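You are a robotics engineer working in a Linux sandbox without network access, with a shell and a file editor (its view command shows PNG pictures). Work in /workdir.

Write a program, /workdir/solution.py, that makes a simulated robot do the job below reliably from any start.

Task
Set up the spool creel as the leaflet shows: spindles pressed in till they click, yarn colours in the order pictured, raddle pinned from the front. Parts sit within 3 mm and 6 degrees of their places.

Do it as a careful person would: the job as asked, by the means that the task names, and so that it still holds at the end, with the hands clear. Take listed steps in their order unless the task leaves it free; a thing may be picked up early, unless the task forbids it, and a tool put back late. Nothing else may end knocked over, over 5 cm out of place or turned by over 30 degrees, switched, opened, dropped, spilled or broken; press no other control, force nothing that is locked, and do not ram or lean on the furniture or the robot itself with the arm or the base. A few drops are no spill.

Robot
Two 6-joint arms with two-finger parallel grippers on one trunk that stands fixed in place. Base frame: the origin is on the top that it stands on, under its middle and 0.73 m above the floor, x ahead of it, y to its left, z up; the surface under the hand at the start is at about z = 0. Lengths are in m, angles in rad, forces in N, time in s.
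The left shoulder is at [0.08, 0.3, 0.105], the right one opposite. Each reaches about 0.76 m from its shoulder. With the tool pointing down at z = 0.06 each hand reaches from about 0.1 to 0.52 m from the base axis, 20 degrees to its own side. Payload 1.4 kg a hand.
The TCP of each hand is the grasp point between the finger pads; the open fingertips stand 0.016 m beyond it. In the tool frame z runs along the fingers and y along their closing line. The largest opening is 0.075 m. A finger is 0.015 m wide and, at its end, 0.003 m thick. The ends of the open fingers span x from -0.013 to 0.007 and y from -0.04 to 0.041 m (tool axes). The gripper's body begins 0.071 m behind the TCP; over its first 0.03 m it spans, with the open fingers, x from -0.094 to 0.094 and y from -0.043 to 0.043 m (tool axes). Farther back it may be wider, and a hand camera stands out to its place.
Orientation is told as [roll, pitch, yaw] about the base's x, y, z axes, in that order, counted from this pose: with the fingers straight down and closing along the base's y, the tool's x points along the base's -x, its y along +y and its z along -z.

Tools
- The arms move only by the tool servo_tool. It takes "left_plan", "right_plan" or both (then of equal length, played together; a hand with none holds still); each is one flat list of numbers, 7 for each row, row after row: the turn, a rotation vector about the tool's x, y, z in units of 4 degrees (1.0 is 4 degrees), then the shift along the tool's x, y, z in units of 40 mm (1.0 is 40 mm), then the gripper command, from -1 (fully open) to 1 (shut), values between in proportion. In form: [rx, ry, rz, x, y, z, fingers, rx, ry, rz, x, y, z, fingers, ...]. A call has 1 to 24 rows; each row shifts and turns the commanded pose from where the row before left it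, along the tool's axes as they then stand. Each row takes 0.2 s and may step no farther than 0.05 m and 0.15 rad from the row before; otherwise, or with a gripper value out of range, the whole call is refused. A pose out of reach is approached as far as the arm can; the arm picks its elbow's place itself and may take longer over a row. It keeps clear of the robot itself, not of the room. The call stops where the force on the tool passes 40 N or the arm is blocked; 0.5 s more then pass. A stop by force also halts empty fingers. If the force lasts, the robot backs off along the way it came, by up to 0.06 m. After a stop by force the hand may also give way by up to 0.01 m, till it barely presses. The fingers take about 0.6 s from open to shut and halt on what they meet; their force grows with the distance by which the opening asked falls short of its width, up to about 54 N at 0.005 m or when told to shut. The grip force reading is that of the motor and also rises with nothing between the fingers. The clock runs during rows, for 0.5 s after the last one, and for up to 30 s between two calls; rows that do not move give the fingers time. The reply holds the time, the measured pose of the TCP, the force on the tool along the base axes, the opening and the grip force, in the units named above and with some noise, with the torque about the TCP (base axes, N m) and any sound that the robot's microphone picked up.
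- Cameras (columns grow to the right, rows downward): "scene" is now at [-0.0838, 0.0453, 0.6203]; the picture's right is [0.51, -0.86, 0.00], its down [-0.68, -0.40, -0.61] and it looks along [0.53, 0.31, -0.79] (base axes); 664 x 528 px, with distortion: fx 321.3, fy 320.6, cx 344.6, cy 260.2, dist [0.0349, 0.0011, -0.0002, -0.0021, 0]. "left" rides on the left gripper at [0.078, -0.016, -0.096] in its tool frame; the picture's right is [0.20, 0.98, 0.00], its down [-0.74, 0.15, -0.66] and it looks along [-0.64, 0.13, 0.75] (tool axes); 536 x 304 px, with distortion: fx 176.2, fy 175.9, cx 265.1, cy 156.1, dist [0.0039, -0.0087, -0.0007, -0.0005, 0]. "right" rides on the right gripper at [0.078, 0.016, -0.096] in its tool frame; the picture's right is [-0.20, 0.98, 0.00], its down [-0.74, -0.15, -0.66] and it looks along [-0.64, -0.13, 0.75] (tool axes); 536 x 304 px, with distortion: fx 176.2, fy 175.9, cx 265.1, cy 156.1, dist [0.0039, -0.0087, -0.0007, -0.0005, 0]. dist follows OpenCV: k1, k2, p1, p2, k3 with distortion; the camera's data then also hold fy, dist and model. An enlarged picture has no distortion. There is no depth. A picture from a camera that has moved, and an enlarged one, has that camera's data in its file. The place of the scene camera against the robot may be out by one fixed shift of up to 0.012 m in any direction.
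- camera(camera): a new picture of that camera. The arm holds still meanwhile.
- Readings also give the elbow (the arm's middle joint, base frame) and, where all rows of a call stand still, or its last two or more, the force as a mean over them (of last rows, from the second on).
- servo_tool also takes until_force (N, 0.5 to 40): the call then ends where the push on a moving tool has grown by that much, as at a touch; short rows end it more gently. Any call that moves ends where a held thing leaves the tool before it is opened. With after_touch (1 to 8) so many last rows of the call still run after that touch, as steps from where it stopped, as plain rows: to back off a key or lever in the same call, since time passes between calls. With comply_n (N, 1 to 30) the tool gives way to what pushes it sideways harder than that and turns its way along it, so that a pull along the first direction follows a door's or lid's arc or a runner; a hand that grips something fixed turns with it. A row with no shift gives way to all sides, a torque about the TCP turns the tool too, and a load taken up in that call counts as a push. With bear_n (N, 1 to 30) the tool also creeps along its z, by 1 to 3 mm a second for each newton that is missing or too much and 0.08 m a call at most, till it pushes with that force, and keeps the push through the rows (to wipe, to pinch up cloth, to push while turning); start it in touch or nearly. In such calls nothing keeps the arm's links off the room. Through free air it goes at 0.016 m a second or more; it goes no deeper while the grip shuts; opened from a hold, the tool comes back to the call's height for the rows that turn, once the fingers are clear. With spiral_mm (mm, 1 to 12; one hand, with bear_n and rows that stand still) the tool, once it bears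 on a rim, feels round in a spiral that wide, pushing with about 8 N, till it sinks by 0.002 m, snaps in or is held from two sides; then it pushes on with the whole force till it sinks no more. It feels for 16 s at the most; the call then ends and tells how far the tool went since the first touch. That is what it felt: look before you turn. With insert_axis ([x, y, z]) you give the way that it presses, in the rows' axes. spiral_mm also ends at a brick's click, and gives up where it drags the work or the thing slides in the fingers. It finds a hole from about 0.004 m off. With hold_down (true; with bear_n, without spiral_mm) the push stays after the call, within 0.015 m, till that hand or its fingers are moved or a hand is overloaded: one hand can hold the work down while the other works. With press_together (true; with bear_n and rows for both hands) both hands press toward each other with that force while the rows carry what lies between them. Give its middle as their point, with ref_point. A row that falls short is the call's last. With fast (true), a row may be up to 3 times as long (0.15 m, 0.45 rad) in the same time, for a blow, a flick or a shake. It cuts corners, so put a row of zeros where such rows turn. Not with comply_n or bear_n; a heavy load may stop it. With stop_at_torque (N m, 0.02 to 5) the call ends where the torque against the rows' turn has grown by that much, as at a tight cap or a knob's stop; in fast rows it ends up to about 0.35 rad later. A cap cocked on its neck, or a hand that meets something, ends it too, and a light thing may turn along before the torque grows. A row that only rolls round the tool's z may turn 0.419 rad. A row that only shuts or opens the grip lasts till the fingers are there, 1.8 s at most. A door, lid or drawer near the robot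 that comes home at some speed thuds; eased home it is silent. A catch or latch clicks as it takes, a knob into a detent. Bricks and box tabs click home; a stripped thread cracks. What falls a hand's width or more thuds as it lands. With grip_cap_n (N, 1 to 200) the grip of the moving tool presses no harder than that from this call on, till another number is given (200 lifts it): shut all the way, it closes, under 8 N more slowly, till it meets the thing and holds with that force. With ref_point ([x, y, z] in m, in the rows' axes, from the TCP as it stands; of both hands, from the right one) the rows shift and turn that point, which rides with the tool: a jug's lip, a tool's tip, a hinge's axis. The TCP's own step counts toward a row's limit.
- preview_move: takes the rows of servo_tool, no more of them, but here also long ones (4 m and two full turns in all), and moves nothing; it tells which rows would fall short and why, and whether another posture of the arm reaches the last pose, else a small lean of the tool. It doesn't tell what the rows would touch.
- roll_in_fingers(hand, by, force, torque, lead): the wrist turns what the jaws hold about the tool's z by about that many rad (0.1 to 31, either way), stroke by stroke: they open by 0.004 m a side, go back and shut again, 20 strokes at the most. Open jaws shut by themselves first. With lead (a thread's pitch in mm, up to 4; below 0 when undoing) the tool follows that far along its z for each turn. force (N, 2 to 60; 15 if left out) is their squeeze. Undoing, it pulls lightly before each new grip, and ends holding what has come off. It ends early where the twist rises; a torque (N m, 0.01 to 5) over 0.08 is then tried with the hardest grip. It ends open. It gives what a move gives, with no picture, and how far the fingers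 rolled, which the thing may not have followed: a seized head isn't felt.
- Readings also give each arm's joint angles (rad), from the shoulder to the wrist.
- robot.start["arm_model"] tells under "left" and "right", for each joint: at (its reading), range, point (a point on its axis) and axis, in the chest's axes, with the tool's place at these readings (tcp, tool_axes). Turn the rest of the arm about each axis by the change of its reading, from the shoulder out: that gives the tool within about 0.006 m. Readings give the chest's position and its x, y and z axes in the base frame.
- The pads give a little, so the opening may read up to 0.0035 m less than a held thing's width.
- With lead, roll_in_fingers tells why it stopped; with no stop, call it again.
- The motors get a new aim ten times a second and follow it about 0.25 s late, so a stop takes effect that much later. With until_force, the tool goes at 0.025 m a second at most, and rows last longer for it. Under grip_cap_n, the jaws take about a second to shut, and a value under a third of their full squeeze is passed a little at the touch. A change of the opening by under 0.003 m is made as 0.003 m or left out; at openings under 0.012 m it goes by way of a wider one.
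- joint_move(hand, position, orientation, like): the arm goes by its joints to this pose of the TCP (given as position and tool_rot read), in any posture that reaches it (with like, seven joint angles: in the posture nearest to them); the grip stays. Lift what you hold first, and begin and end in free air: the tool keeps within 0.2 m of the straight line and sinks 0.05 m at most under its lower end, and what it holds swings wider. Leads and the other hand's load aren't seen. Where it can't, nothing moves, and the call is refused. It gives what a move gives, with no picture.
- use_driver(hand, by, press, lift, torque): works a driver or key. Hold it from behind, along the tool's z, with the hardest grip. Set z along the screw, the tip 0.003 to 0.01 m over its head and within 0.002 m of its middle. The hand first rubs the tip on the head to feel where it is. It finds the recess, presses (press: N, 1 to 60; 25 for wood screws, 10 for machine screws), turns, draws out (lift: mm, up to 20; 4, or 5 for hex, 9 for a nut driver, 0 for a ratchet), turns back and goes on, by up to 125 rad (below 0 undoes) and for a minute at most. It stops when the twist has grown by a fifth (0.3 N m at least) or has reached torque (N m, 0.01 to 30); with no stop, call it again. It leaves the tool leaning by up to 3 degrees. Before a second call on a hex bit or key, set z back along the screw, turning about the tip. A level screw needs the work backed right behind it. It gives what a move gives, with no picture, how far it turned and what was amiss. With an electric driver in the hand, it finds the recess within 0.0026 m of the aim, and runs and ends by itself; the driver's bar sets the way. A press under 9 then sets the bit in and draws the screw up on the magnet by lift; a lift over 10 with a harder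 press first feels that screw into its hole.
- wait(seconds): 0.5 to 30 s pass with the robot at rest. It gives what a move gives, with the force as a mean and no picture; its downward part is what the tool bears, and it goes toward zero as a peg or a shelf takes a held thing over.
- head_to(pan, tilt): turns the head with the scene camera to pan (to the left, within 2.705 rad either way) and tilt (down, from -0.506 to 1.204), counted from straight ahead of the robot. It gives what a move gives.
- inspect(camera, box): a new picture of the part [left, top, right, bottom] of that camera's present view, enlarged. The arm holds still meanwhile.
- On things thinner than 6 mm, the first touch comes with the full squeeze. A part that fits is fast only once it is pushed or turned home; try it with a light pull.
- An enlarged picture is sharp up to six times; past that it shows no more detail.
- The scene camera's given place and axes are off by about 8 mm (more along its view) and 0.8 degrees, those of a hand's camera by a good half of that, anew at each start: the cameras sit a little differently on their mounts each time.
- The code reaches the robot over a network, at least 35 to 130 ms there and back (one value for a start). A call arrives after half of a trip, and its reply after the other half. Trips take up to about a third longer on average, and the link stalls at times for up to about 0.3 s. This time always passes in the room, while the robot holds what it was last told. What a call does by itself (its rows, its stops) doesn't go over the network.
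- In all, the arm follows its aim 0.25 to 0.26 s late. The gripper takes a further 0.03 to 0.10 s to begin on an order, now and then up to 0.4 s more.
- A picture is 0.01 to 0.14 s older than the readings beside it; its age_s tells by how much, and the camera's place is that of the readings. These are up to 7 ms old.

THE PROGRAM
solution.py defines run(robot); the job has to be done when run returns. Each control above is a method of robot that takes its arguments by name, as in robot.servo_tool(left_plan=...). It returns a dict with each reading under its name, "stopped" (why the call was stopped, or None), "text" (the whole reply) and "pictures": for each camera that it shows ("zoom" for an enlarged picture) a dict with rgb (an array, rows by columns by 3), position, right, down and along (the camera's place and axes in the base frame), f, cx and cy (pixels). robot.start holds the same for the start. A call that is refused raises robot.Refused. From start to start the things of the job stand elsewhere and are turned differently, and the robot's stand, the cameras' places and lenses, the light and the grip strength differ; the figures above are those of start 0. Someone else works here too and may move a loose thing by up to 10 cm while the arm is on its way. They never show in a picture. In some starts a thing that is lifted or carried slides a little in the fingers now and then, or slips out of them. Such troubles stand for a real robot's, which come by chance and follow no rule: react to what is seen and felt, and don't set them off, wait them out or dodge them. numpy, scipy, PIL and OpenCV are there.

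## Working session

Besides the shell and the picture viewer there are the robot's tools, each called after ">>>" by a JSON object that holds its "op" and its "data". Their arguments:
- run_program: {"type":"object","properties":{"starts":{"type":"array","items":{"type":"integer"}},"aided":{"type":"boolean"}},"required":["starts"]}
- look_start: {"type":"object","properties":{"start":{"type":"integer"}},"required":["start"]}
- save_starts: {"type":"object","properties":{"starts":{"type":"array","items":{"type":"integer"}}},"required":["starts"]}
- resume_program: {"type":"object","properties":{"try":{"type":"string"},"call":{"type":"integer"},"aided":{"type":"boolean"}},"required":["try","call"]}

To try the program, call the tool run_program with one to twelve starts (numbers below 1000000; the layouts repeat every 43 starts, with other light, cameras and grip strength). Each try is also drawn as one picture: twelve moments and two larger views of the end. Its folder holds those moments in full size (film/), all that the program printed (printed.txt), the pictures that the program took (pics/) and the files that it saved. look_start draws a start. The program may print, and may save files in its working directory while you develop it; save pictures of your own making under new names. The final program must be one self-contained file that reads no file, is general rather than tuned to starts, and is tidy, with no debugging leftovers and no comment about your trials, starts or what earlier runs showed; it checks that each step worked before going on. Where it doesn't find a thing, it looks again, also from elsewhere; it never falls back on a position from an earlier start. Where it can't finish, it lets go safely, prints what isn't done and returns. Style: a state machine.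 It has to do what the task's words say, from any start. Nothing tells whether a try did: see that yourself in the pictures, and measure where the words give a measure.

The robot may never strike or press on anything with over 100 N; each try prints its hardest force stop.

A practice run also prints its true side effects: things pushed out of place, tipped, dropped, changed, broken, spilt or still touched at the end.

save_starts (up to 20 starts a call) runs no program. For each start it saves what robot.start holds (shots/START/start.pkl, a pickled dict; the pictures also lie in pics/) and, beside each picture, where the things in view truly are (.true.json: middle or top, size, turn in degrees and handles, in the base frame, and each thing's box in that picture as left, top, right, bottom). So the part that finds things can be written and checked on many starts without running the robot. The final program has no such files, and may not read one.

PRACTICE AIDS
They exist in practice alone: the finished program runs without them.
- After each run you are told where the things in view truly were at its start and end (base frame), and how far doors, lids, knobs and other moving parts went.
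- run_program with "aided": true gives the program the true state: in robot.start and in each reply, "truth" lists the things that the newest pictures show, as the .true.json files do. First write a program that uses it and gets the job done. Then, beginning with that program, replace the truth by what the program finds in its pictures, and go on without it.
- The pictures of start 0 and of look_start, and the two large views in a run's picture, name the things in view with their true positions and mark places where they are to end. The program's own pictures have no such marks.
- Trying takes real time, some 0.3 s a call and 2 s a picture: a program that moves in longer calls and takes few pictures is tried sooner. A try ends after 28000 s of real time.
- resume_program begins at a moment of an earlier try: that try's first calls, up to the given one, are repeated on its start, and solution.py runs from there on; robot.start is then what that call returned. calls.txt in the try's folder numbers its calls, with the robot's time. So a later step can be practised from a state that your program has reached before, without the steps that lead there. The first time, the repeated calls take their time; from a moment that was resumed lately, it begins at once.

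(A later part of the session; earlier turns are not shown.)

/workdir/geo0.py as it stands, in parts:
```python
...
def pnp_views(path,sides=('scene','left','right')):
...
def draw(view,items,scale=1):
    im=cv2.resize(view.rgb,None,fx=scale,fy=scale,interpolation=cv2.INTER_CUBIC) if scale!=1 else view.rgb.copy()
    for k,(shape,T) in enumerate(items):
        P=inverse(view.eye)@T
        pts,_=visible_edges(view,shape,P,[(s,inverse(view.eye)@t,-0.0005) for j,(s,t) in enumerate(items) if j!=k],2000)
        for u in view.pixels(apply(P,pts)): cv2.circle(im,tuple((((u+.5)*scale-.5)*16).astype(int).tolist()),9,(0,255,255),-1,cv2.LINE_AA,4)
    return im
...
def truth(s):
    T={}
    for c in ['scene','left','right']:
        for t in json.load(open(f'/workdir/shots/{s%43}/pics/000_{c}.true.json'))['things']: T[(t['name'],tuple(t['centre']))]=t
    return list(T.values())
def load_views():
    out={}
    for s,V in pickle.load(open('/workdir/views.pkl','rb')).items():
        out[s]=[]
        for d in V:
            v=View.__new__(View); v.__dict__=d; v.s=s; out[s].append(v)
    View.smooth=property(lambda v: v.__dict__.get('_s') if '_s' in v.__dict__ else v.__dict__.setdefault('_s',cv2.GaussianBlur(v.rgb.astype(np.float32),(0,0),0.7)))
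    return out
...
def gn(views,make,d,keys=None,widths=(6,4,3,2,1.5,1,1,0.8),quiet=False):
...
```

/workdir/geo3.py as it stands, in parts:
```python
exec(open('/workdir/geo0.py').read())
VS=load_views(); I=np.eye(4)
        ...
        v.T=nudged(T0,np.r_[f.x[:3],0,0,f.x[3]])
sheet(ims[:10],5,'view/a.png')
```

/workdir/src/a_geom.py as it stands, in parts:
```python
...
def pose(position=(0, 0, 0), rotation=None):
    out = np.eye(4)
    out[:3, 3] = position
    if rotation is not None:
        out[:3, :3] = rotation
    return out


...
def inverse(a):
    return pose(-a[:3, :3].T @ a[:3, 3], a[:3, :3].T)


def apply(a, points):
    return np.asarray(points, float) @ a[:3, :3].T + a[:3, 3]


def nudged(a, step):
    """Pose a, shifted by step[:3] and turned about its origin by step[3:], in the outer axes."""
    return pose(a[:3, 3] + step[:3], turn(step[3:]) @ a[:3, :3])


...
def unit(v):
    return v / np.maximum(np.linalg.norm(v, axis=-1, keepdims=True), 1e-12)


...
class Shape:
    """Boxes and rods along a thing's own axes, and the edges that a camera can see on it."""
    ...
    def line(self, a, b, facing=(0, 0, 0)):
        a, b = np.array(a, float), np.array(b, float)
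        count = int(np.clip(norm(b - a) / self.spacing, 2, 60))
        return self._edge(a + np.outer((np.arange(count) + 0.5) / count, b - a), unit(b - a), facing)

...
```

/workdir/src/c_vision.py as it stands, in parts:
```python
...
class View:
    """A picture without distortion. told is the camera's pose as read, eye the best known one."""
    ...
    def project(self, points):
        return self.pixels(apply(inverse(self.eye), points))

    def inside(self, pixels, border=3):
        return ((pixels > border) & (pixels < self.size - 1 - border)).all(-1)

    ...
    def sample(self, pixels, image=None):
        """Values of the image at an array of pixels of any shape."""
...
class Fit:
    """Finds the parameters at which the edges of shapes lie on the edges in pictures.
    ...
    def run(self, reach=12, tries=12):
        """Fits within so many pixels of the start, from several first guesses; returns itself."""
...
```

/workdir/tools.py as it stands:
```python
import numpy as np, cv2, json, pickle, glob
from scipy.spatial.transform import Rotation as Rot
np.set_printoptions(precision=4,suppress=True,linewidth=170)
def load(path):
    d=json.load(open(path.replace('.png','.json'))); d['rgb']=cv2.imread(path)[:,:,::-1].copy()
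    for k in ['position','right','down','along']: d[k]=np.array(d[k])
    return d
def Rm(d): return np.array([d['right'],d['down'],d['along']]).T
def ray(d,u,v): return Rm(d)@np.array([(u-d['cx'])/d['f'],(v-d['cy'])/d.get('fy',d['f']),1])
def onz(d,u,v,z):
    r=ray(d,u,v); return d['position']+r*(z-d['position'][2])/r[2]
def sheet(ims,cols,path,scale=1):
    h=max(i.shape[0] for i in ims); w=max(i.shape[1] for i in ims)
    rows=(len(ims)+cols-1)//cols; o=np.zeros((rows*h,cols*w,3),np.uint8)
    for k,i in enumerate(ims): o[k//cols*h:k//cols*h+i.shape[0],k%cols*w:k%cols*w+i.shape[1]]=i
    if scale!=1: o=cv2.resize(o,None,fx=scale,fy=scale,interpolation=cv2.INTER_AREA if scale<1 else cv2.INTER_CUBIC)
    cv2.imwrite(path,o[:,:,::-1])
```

```bash
cd /workdir; cat > geo4.py <<'EOF'
exec(open('/workdir/geo0.py').read())
st,bx,by,log=pickle.load(open('/workdir/runs/011_start35/log.pkl','rb'))
V=pnp_views('/workdir/runs/011_start35/log.pkl',('scene',))
ims=[]
for v in V[1:]:
    r=v.r; T=pose(np.array(r['left_position'])-v.off,Rotation.from_euler('xyz',r['left_tool_rot']).as_matrix()@np.diag([-1.,1,-1]))
    d=T[:3,:3].T@unit(T[:3,3]-v.eye[:3,3]); k=1 if abs(d[0])>0.7 else 0
    a,z=np.meshgrid(np.arange(-120,120,0.5),np.arange(-230,40,0.5)); X=np.zeros(a.shape+(3,)); X[...,k]=a*m; X[...,2]=z*m
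    im=v.sample(v.project(apply(T,X))); im=np.clip(255*(im/255)**0.6,0,255).astype(np.uint8).copy()
    for i in range(0,480,40): cv2.line(im,(i,0),(i,540),(0,255,255) if i!=240 else (255,0,0),1); cv2.putText(im,str(i//2-120),(i+1,535),0,0.35,(255,0,0))
    for i in range(20,540,40): cv2.line(im,(0,i),(480,i),(0,255,255) if i!=460 else (255,0,0),1); cv2.putText(im,str(i//2-230),(0,i-2),0,0.35,(255,0,0))
    cv2.putText(im,'xy'[k]+' open %.3f'%r['left_opening'],(40,15),0,0.5,(255,0,0)); ims.append(im)
sheet(ims[:4],4,'view/a.png')
sheet([d['rgb'] for s,r,d in log if s!='scene' and d['f']>250][0:12:2],3,'view/b.png')
EOF
python3 geo4.py; grep -v '^t ' runs/011_start35/out.txt | tr '\n' ';'
```

```text
-1 0.075;-0.5 0.0561;0 0.0381;0.5 0.0189;1 0.0;-1 0.075;-1 0.075;-0.5 0.0561;0 0.0381;0.5 0.0189;1 0.0;-1 0.0746;
```

View /workdir/view/a.png

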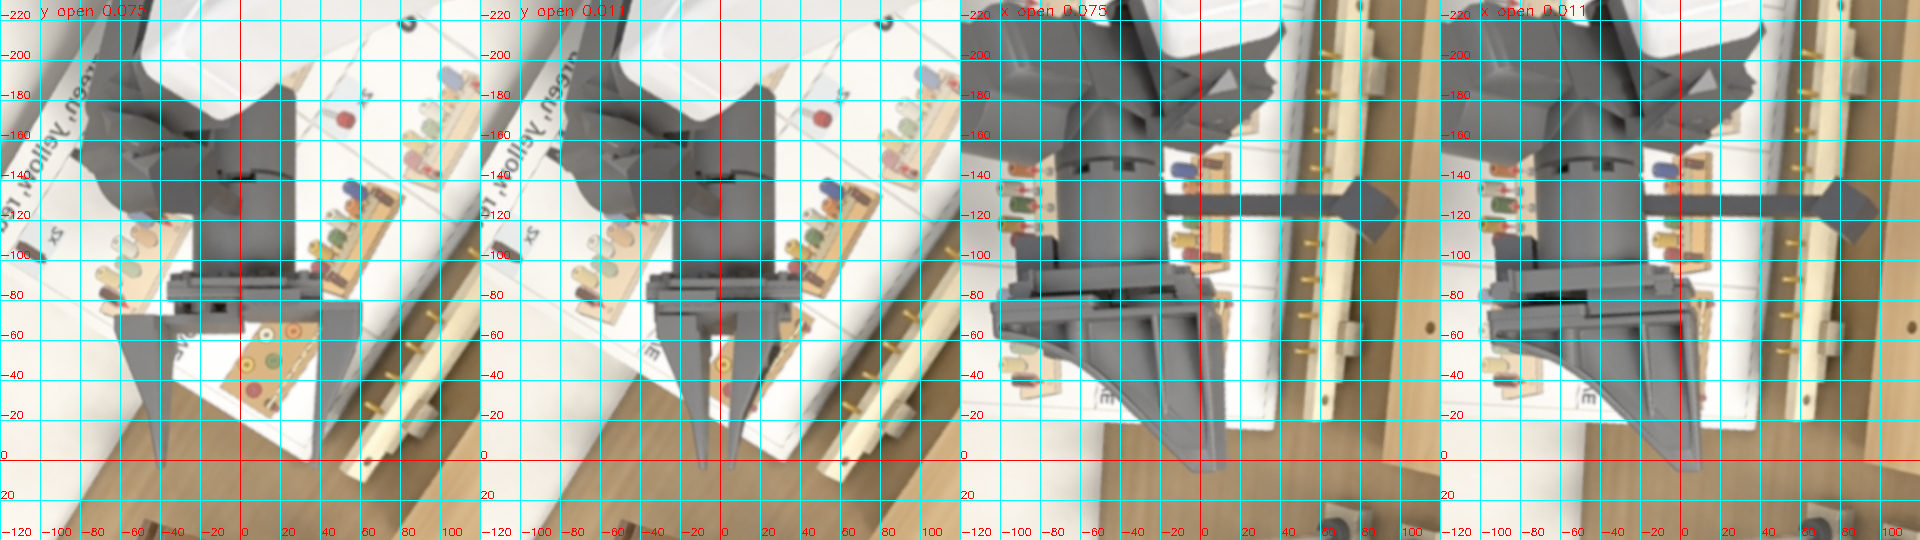

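View /workdir/view/b.png

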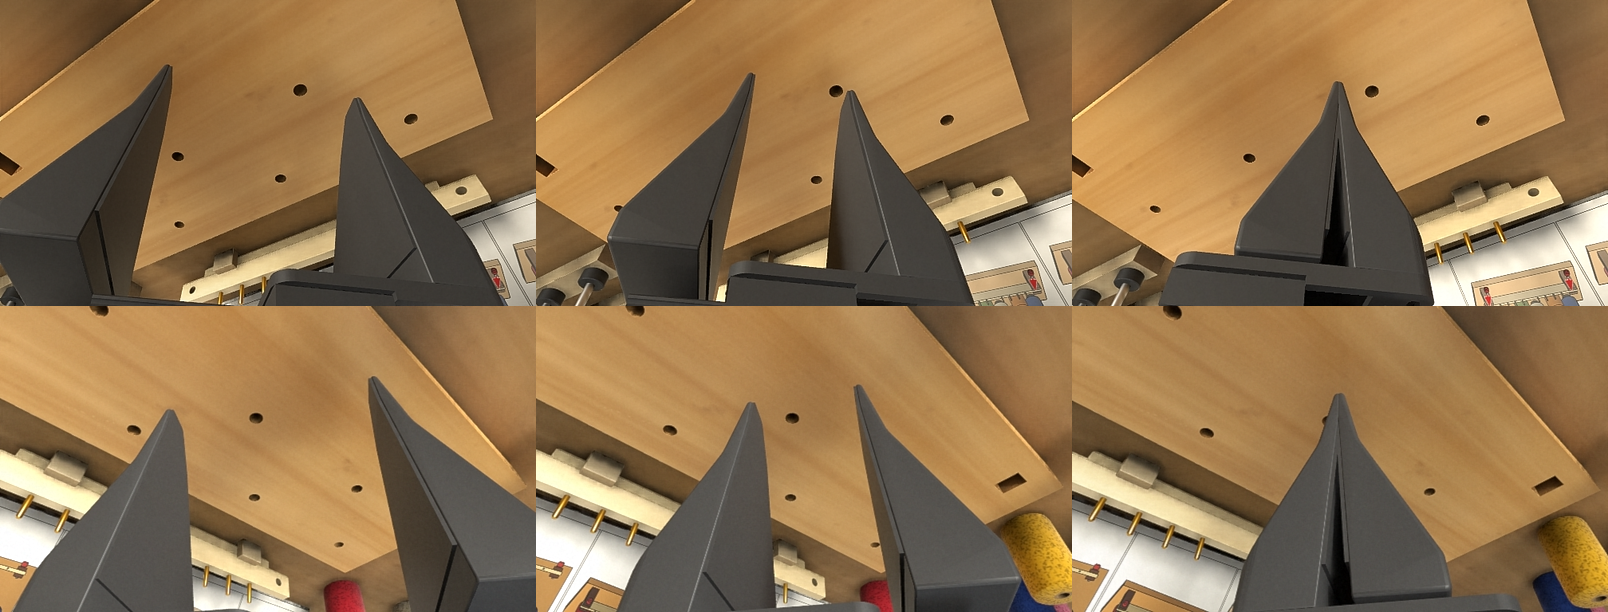

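```bash
cd /workdir
cat > geo5.py <<'EOF'
exec(open('/workdir/geo0.py').read())
def tool_of(r,s): return pose(r[s+'_position'],Rotation.from_euler('xyz',r[s+'_tool_rot']).as_matrix()@np.diag([-1.,1,-1]))
def fingers(d,w):
    S=Shape(0.002)
    for s in (1,-1):
        P=lambda x,y,z:np.array([x,s*(w*500+y),z])*m
        S.line(P(7,0.3,16),P(7,d['t0']-0.3,16))
        S.line(P(7,d['t0'],14),P(7,d['t1'],-4)).line(P(7,d['t2'],-10),P(7,d['t3'],-40))
        S.line(P(d['x0'],0,12),P(d['x1'],d['g'],-28),(0,-s,0))
    return S
G=[]
for s in (35,78):
    st,bx,by,log=pickle.load(open(f'/workdir/runs/011_start{s}/log.pkl','rb'))
    for side in ('left','right'):
        V=[]
        for sd,r,d in log:
            if sd==side and d['f']>250 and r[side+'_opening']>0.03:
                v=View(d); v.w=r[side+'_opening']; v.eye=v.m0=inverse(tool_of(r,side))@v.told; V.append(v)
        G.append(V)
d=dict(t0=3,t1=6,t2=8,t3=19,x0=-11,x1=-47,g=1.)
def fit(V,reach):
    x0=getattr(V[0],'x',None); S=[fingers(d,v.w) for v in V]
    f=Fit(lambda x:[(v,s,inverse(nudged(v.m0,x)),()) for v,s in zip(V,S)],np.diag([.004**2]*3+[.006**2]*3),x0).run(reach,40)
    for v in V: v.eye=nudged(v.m0,f.x); v.x=f.x
    return f
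for it in range(6):
    F=[fit(V,30 if it<2 else 5) for V in G]
    d=gn(sum(G,[]),lambda d:(lambda v:[(fingers(d,v.w),np.eye(4))]),d,widths=(4,3,2,1.5) if it<2 else (1.5,1),quiet=it<5)
for f in F: print((f.x*1000).round(1),np.round(f.support,2))
sheet([draw(V[k],[(fingers(d,V[k].w),np.eye(4))]) for V in G for k in (0,2)][:6],3,'view/b.png')
EOF
python3 geo5.py
cat > geo6.py <<'EOF'
exec(open('/workdir/geo0.py').read())
VS=load_views()
def chroma(c): c=np.log(c+4.); return np.array([c[...,0]-c[...,1],c[...,2]-c[...,1],c[...,1]]).T
for s in (15,25,35):
  for side in ('scene','left','right'):
    C=[]
    for v in VS[s]:
        if v.side!=side: continue
        X=np.array([[x,y,.024] for x in np.linspace(-.07,.07,8) for y in np.linspace(-.15,.15,12)]); u=v.project(X); u=u[v.inside(u)]
        if len(u)>30: C.append(np.median(chroma(v.sample(u)),0))
    print(s,side,np.mean(C,0).round(2),np.std(C,0).round(3))
R={}
for s,V in VS.items():
    S=[v for v in V if v.side=='scene']
    if not S: continue
    X=np.array([[x,y,.024] for x in np.linspace(-.07,.07,8) for y in np.linspace(-.15,.15,12)]); ref=np.median(chroma(S[0].sample(S[0].project(X))),0); ref[2]=0
    for t in truth(s)+[dict(name='table',centre=S[0].off+[-.12,-.27,0]),dict(name='table',centre=S[0].off+[.2,-.35,0]),dict(name='collar',centre=S[0].off+[.048,-.3,.028]),dict(name='rack',centre=S[0].off+[.055,-.265,.018]),dict(name='knob',centre=S[0].off+[-.08,-.353,.033])]:
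        c=np.array(t['centre'])-S[0].off
        if 'warp' in t['name']: P=[c+[-.012,0,.034],c+unit((S[0].eye[:3,3]-c)*[1,1,0])*.022]
        else: P=[c]
        for k,p in enumerate(P):
          for v in S:
            u=v.project(p)
            if v.inside(u,6):
                col=v.sample(u+np.mgrid[-2:3,-2:3].reshape(2,-1).T).mean(0); ch=chroma(col)-ref
                if 'warp' in t['name'] and 'cream' not in t['name'] and np.ptp(col)/col.max()<0.3: continue
                R.setdefault(t['name']+str(k),[]).append(ch)
for k,c in sorted(R.items()): print(k,len(c),'p15',np.percentile(c,15,0).round(2),'med',np.median(c,0).round(2),'p85',np.percentile(c,85,0).round(2))
EOF
python3 geo6.py
```

```text
{'t0': 2.81, 't1': 6.01, 't2': 7.15, 't3': 19.69, 'x0': -12.08, 'x1': -46.18, 'g': 1.82} support 0.91
[ 4.2  1.4 -5.2  0.1 -2.6 -0. ] [0.89 0.93 0.96 0.91]
[-0.1 -0.5  4.5  6.3  1.6 -7.1] [0.94 0.93 0.93 0.84]
[-2.1 -0.2  0.4  2.6 -4.5 -0.3] [0.95 0.95 0.93 0.93]
[ -0.    4.2   4.7 -10.3  -0.5  -1.8] [0.94 0.96 0.92 0.96]
15 scene [ 0.23 -0.39  5.31] [0.012 0.013 0.021]
15 left [ 0.29 -0.46  5.2 ] [0.016 0.018 0.086]
15 right [ 0.22 -0.41  5.23] [0.008 0.01  0.056]
25 scene [ 0.28 -0.49  5.2 ] [0.01  0.014 0.023]
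25 left [ 0.28 -0.48  5.12] [0.011 0.013 0.041]
25 right [ 0.32 -0.53  5.23] [0.015 0.005 0.016]
35 scene [ 0.26 -0.46  4.96] [0.007 0.004 0.11 ]
35 left [ 0.28 -0.51  5.03] [0.009 0.019 0.104]
35 right [ 0.26 -0.47  5.1 ] [0.004 0.013 0.039]
blue warp spool0 21 p15 [-0.59  0.94  4.4 ] med [-0.52  1.06  4.58] p85 [-0.44  1.11  4.68]
blue warp spool1 20 p15 [-0.56  0.97  3.89] med [-0.47  1.02  4.07] p85 [-0.41  1.09  4.28]
collar0 64 p15 [-0.24  0.38  3.89] med [-0.22  0.42  4.09] p85 [-0.18  0.44  4.16]
cream warp spool0 28 p15 [-0.22  0.3   4.22] med [-0.2   0.34  5.4 ] p85 [-0.16  0.37  5.52]
cream warp spool1 38 p15 [-0.18  0.19  4.5 ] med [-0.11  0.22  4.86] p85 [-0.05  0.33  5.15]
forked post0 92 p15 [-0.06 -0.15  4.08] med [ 0.22 -0.05  4.34] p85 [0.26 0.33 4.64]
green warp spool0 20 p15 [-0.5  -0.27  4.74] med [-0.5  -0.22  5.  ] p85 [-0.41 -0.17  5.05]
green warp spool1 26 p15 [-0.47 -0.35  4.22] med [-0.41 -0.28  4.55] p85 [-0.26 -0.22  4.71]
knob0 54 p15 [-0.2   0.31  4.27] med [0.64 0.35 4.44] p85 [0.72 0.38 4.58]
locking pin0 105 p15 [-0.2   0.18  4.97] med [-0.14  0.23  5.26] p85 [-0.09  0.39  5.35]
orange warp spool0 23 p15 [ 0.22 -0.66  4.76] med [ 0.31 -0.56  4.91] p85 [ 0.34 -0.35  5.12]
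orange warp spool1 14 p15 [ 0.19 -0.52  4.6 ] med [ 0.33 -0.3   4.73] p85 [ 0.41 -0.08  4.92]
rack0 68 p15 [-0.14  0.17  5.01] med [-0.13  0.2   5.18] p85 [-0.08  0.22  5.31]
raddle0 59 p15 [-0.13  0.07  4.97] med [-0.1   0.13  5.22] p85 [-0.04  0.16  5.32]
red warp spool0 36 p15 [0.9  0.49 3.79] med [1.01 0.54 4.  ] p85 [1.07 0.59 4.13]
red warp spool1 39 p15 [0.93 0.34 3.18] med [1.12 0.46 3.6 ] p85 [1.23 0.56 3.83]
spool spindle0 309 p15 [-0.12  0.13  4.64] med [-0.08  0.21  4.81] p85 [-0.01  0.27  4.95]
table0 102 p15 [-0.09 -0.04  4.75] med [-0.    0.01  4.94] p85 [0.05 0.23 5.09]
yellow warp spool0 21 p15 [-0.02 -0.84  4.98] med [-0.   -0.72  5.18] p85 [ 0.02 -0.6   5.3 ]
yellow warp spool1 29 p15 [ 0.02 -1.08  3.89] med [ 0.1  -0.8   4.79] p85 [ 0.24 -0.62  5.  ]
```

View /workdir/view/b.png

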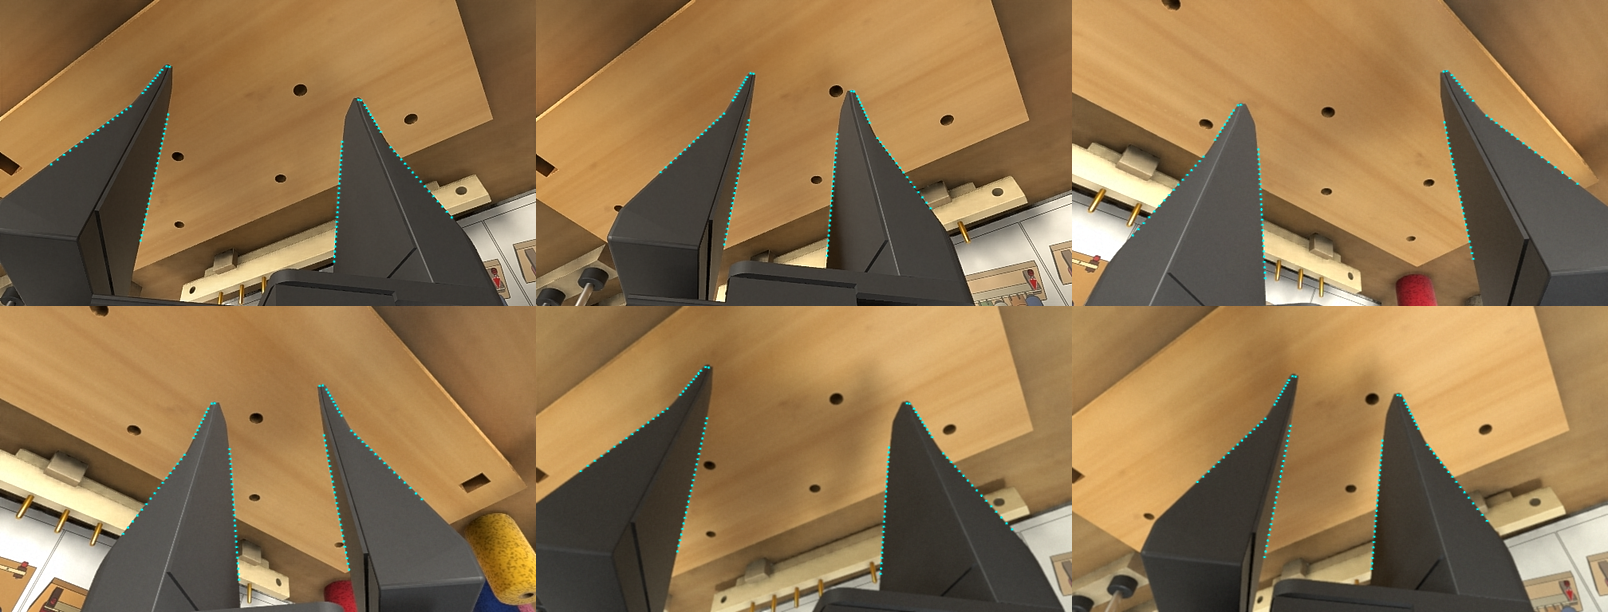

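```bash
cd /workdir; ls; cat src/a_geom.py
```

```text
cal0.pkl
cal0.py
cal1.py
cal2.py
dev0.py
dev1.py
geo0.py
geo1.py
geo2.py
geo3.py
geo4.py
geo5.py
geo6.py
kin.py
pics
runs
shots
solution.py
src
start0
tools.py
view
views.pkl
import itertools

import cv2
import numpy as np
from scipy.spatial.transform import Rotation

EX, EY, EZ = np.eye(3)
DEG = np.pi / 180


# ----------------------------------------------------------------------------------------------
# Poses (4 x 4 matrices) and shapes
# ----------------------------------------------------------------------------------------------

def turn(vector):
    """Rotation matrix of a rotation vector."""
    return cv2.Rodrigues(np.array(vector, float))[0]


def turn_vector(matrix):
    return Rotation.from_matrix(matrix).as_rotvec()


def pose(position=(0, 0, 0), rotation=None):
    out = np.eye(4)
    out[:3, 3] = position
    if rotation is not None:
        out[:3, :3] = rotation
    return out


def flat_pose(x, y, yaw=0.0, z=0.0):
    return pose((x, y, z), turn(EZ * yaw))


def inverse(a):
    return pose(-a[:3, :3].T @ a[:3, 3], a[:3, :3].T)


def apply(a, points):
    return np.asarray(points, float) @ a[:3, :3].T + a[:3, 3]


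def nudged(a, step):
    """Pose a, shifted by step[:3] and turned about its origin by step[3:], in the outer axes."""
    return pose(a[:3, 3] + step[:3], turn(step[3:]) @ a[:3, :3])


def gap(a, b):
    """The step that nudges pose a onto pose b."""
    return np.r_[b[:3, 3] - a[:3, 3], turn_vector(b[:3, :3] @ a[:3, :3].T)]


def shifted(a, shift):
    return pose(a[:3, 3] + shift, a[:3, :3])


def norm(v, axis=None):
    return np.linalg.norm(v, axis=axis)


def unit(v):
    return v / np.maximum(np.linalg.norm(v, axis=-1, keepdims=True), 1e-12)


def angle_between(a, b):
    return float(np.arccos(np.clip(unit(a) @ unit(b), -1, 1)))


def yaw_of(a):
    return float(np.arctan2(a[1, 0], a[0, 0]))


def wrapped(angle, period=2 * np.pi):
    return (angle + period / 2) % period - period / 2


class Shape:
    """Boxes and rods along a thing's own axes, and the edges that a camera can see on it."""

    def __init__(self, spacing=0.002):
        self.spacing = spacing
        self.boxes, self.rods, self.barrels = [], [], []
        self.points, self.tangents = np.zeros((0, 3)), np.zeros((0, 3))
        self.facing = np.zeros((0, 3))

    def _edge(self, points, tangents, facing=(0, 0, 0)):
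        self.points = np.vstack([self.points, points])
        self.tangents = np.vstack([self.tangents, np.broadcast_to(tangents, points.shape)])
        self.facing = np.vstack([self.facing, np.broadcast_to(facing, points.shape)])
        return self

    def line(self, a, b, facing=(0, 0, 0)):
        a, b = np.array(a, float), np.array(b, float)
        count = int(np.clip(norm(b - a) / self.spacing, 2, 60))
        return self._edge(a + np.outer((np.arange(count) + 0.5) / count, b - a), unit(b - a), facing)

    def loop(self, corners, facing=(0, 0, 0)):
        for a, b in zip(corners, np.roll(corners, -1, 0)):
            self.line(a, b, facing)
        return self

    def ring(self, centre, axis, radius, facing=0):
        count = int(np.clip(2 * np.pi * radius / self.spacing, 16, 48))
        angles = np.arange(count)[:, None] * 2 * np.pi / count
        u, v = np.eye(3)[(axis + 1) % 3], np.eye(3)[(axis + 2) % 3]
        return self._edge(centre + radius * (np.cos(angles) * u + np.sin(angles) * v),
                          np.cos(angles) * v - np.sin(angles) * u, facing * np.eye(3)[axis])

    def prism(self, outline, axis, low, high):
        """Edges of a flat outline, drawn out along an axis."""
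        ends = [np.insert(np.array(outline, float), axis, level, 1) for level in (low, high)]
        for a, b in zip(*ends):
            self.line(a, b)
        return self.loop(ends[0]).loop(ends[1])

    def box(self, low, high, edges=True):
        low, high = np.array(low, float), np.array(high, float)
        self.boxes.append(((low + high) / 2, (high - low) / 2))
        if edges:
            self.prism([low[:2], (high[0], low[1]), high[:2], (low[0], high[1])], 2, low[2], high[2])
        return self

    def rod(self, at, axis, low, high, radius, rims=(True, True), edges=True):
        a, b = (np.insert(np.array(at, float), axis, level) for level in (low, high))
        self.rods.append(((a + b) / 2, axis, radius, (high - low) / 2))
        if edges:
            self.barrels.append((a, b, radius))
            for end, rim in zip((a, b), rims):
                if rim:
                    self.ring(end, axis, radius)
        return self

    def edges_from(self, eye):
        """Points and tangents of the edges, with the rods' outlines as seen from the eye."""
        front = ((eye - self.points) * self.facing).sum(1) >= 0
        points, tangents = [self.points[front]], [self.tangents[front]]
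        for a, b, radius in self.barrels:
            along = unit(b - a)
            across = eye - a - along * (along @ (eye - a))
            if norm(across) > 1.2 * radius:
                cosine = radius / norm(across)
                count = int(np.clip(norm(b - a) / self.spacing, 3, 40))
                spine = a + np.outer((np.arange(count) + 0.5) / count, b - a)
                for sign in (1, -1):
                    side = sign * np.sqrt(1 - cosine ** 2) * np.cross(along, unit(across))
                    points.append(spine + radius * (cosine * unit(across) + side))
                    tangents.append(np.tile(along, (count, 1)))
        return np.vstack(points), np.vstack(tangents)

    def first_hit(self, eye, points, grow=0.0):
        """How far along each line from the eye to a point the shape begins (1: at the point)."""
        way = points - eye
        way = np.where(np.abs(way) < 1e-9, 1e-9, way)
        best = np.full(len(points), np.inf)
        for centre, half in self.boxes:
            a, b = (centre - half - grow - eye) / way, (centre + half + grow - eye) / way
            near, far = np.minimum(a, b).max(1), np.maximum(a, b).min(1)
            best = np.where((near < far) & (far > 0), np.minimum(best, near), best)
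        for centre, axis, radius, half in self.rods:
            flat = [i for i in range(3) if i != axis]
            start, d = (eye - centre)[flat], way[:, flat]
            square, middle = (d * d).sum(1), -(d @ start)
            root = middle ** 2 - square * (start @ start - (radius + grow) ** 2)
            reach = np.sqrt(np.maximum(root, 0))
            a, b = ((centre[axis] + s * (half + grow) - eye[axis]) / way[:, axis] for s in (-1, 1))
            near = np.maximum((middle - reach) / square, np.minimum(a, b))
            far = np.minimum((middle + reach) / square, np.maximum(a, b))
            best = np.where((root > 0) & (near < far) & (far > 0), np.minimum(best, near), best)
        return best

    def distance(self, points):
        """Signed distance of points from the shape."""
        best = np.full(len(points), np.inf)
        beyond = [np.abs(points - centre) - half for centre, half in self.boxes]
        for centre, axis, radius, half in self.rods:
            d = points - centre
            beyond.append(np.c_[norm(np.delete(d, axis, 1), 1) - radius, np.abs(d[:, axis]) - half])
        for d in beyond:
            best = np.minimum(best, norm(np.maximum(d, 0), 1) + np.minimum(d.max(1), 0))
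        return best

    def corners(self):
        """Corners of the box round the whole shape."""
        halves = self.boxes + [(c, np.insert([r, r], axis, h)) for c, axis, r, h in self.rods]
        low = np.min([c - h for c, h in halves], 0)
        high = np.max([c + h for c, h in halves], 0)
        return np.array(list(itertools.product(*zip(low, high))))
```

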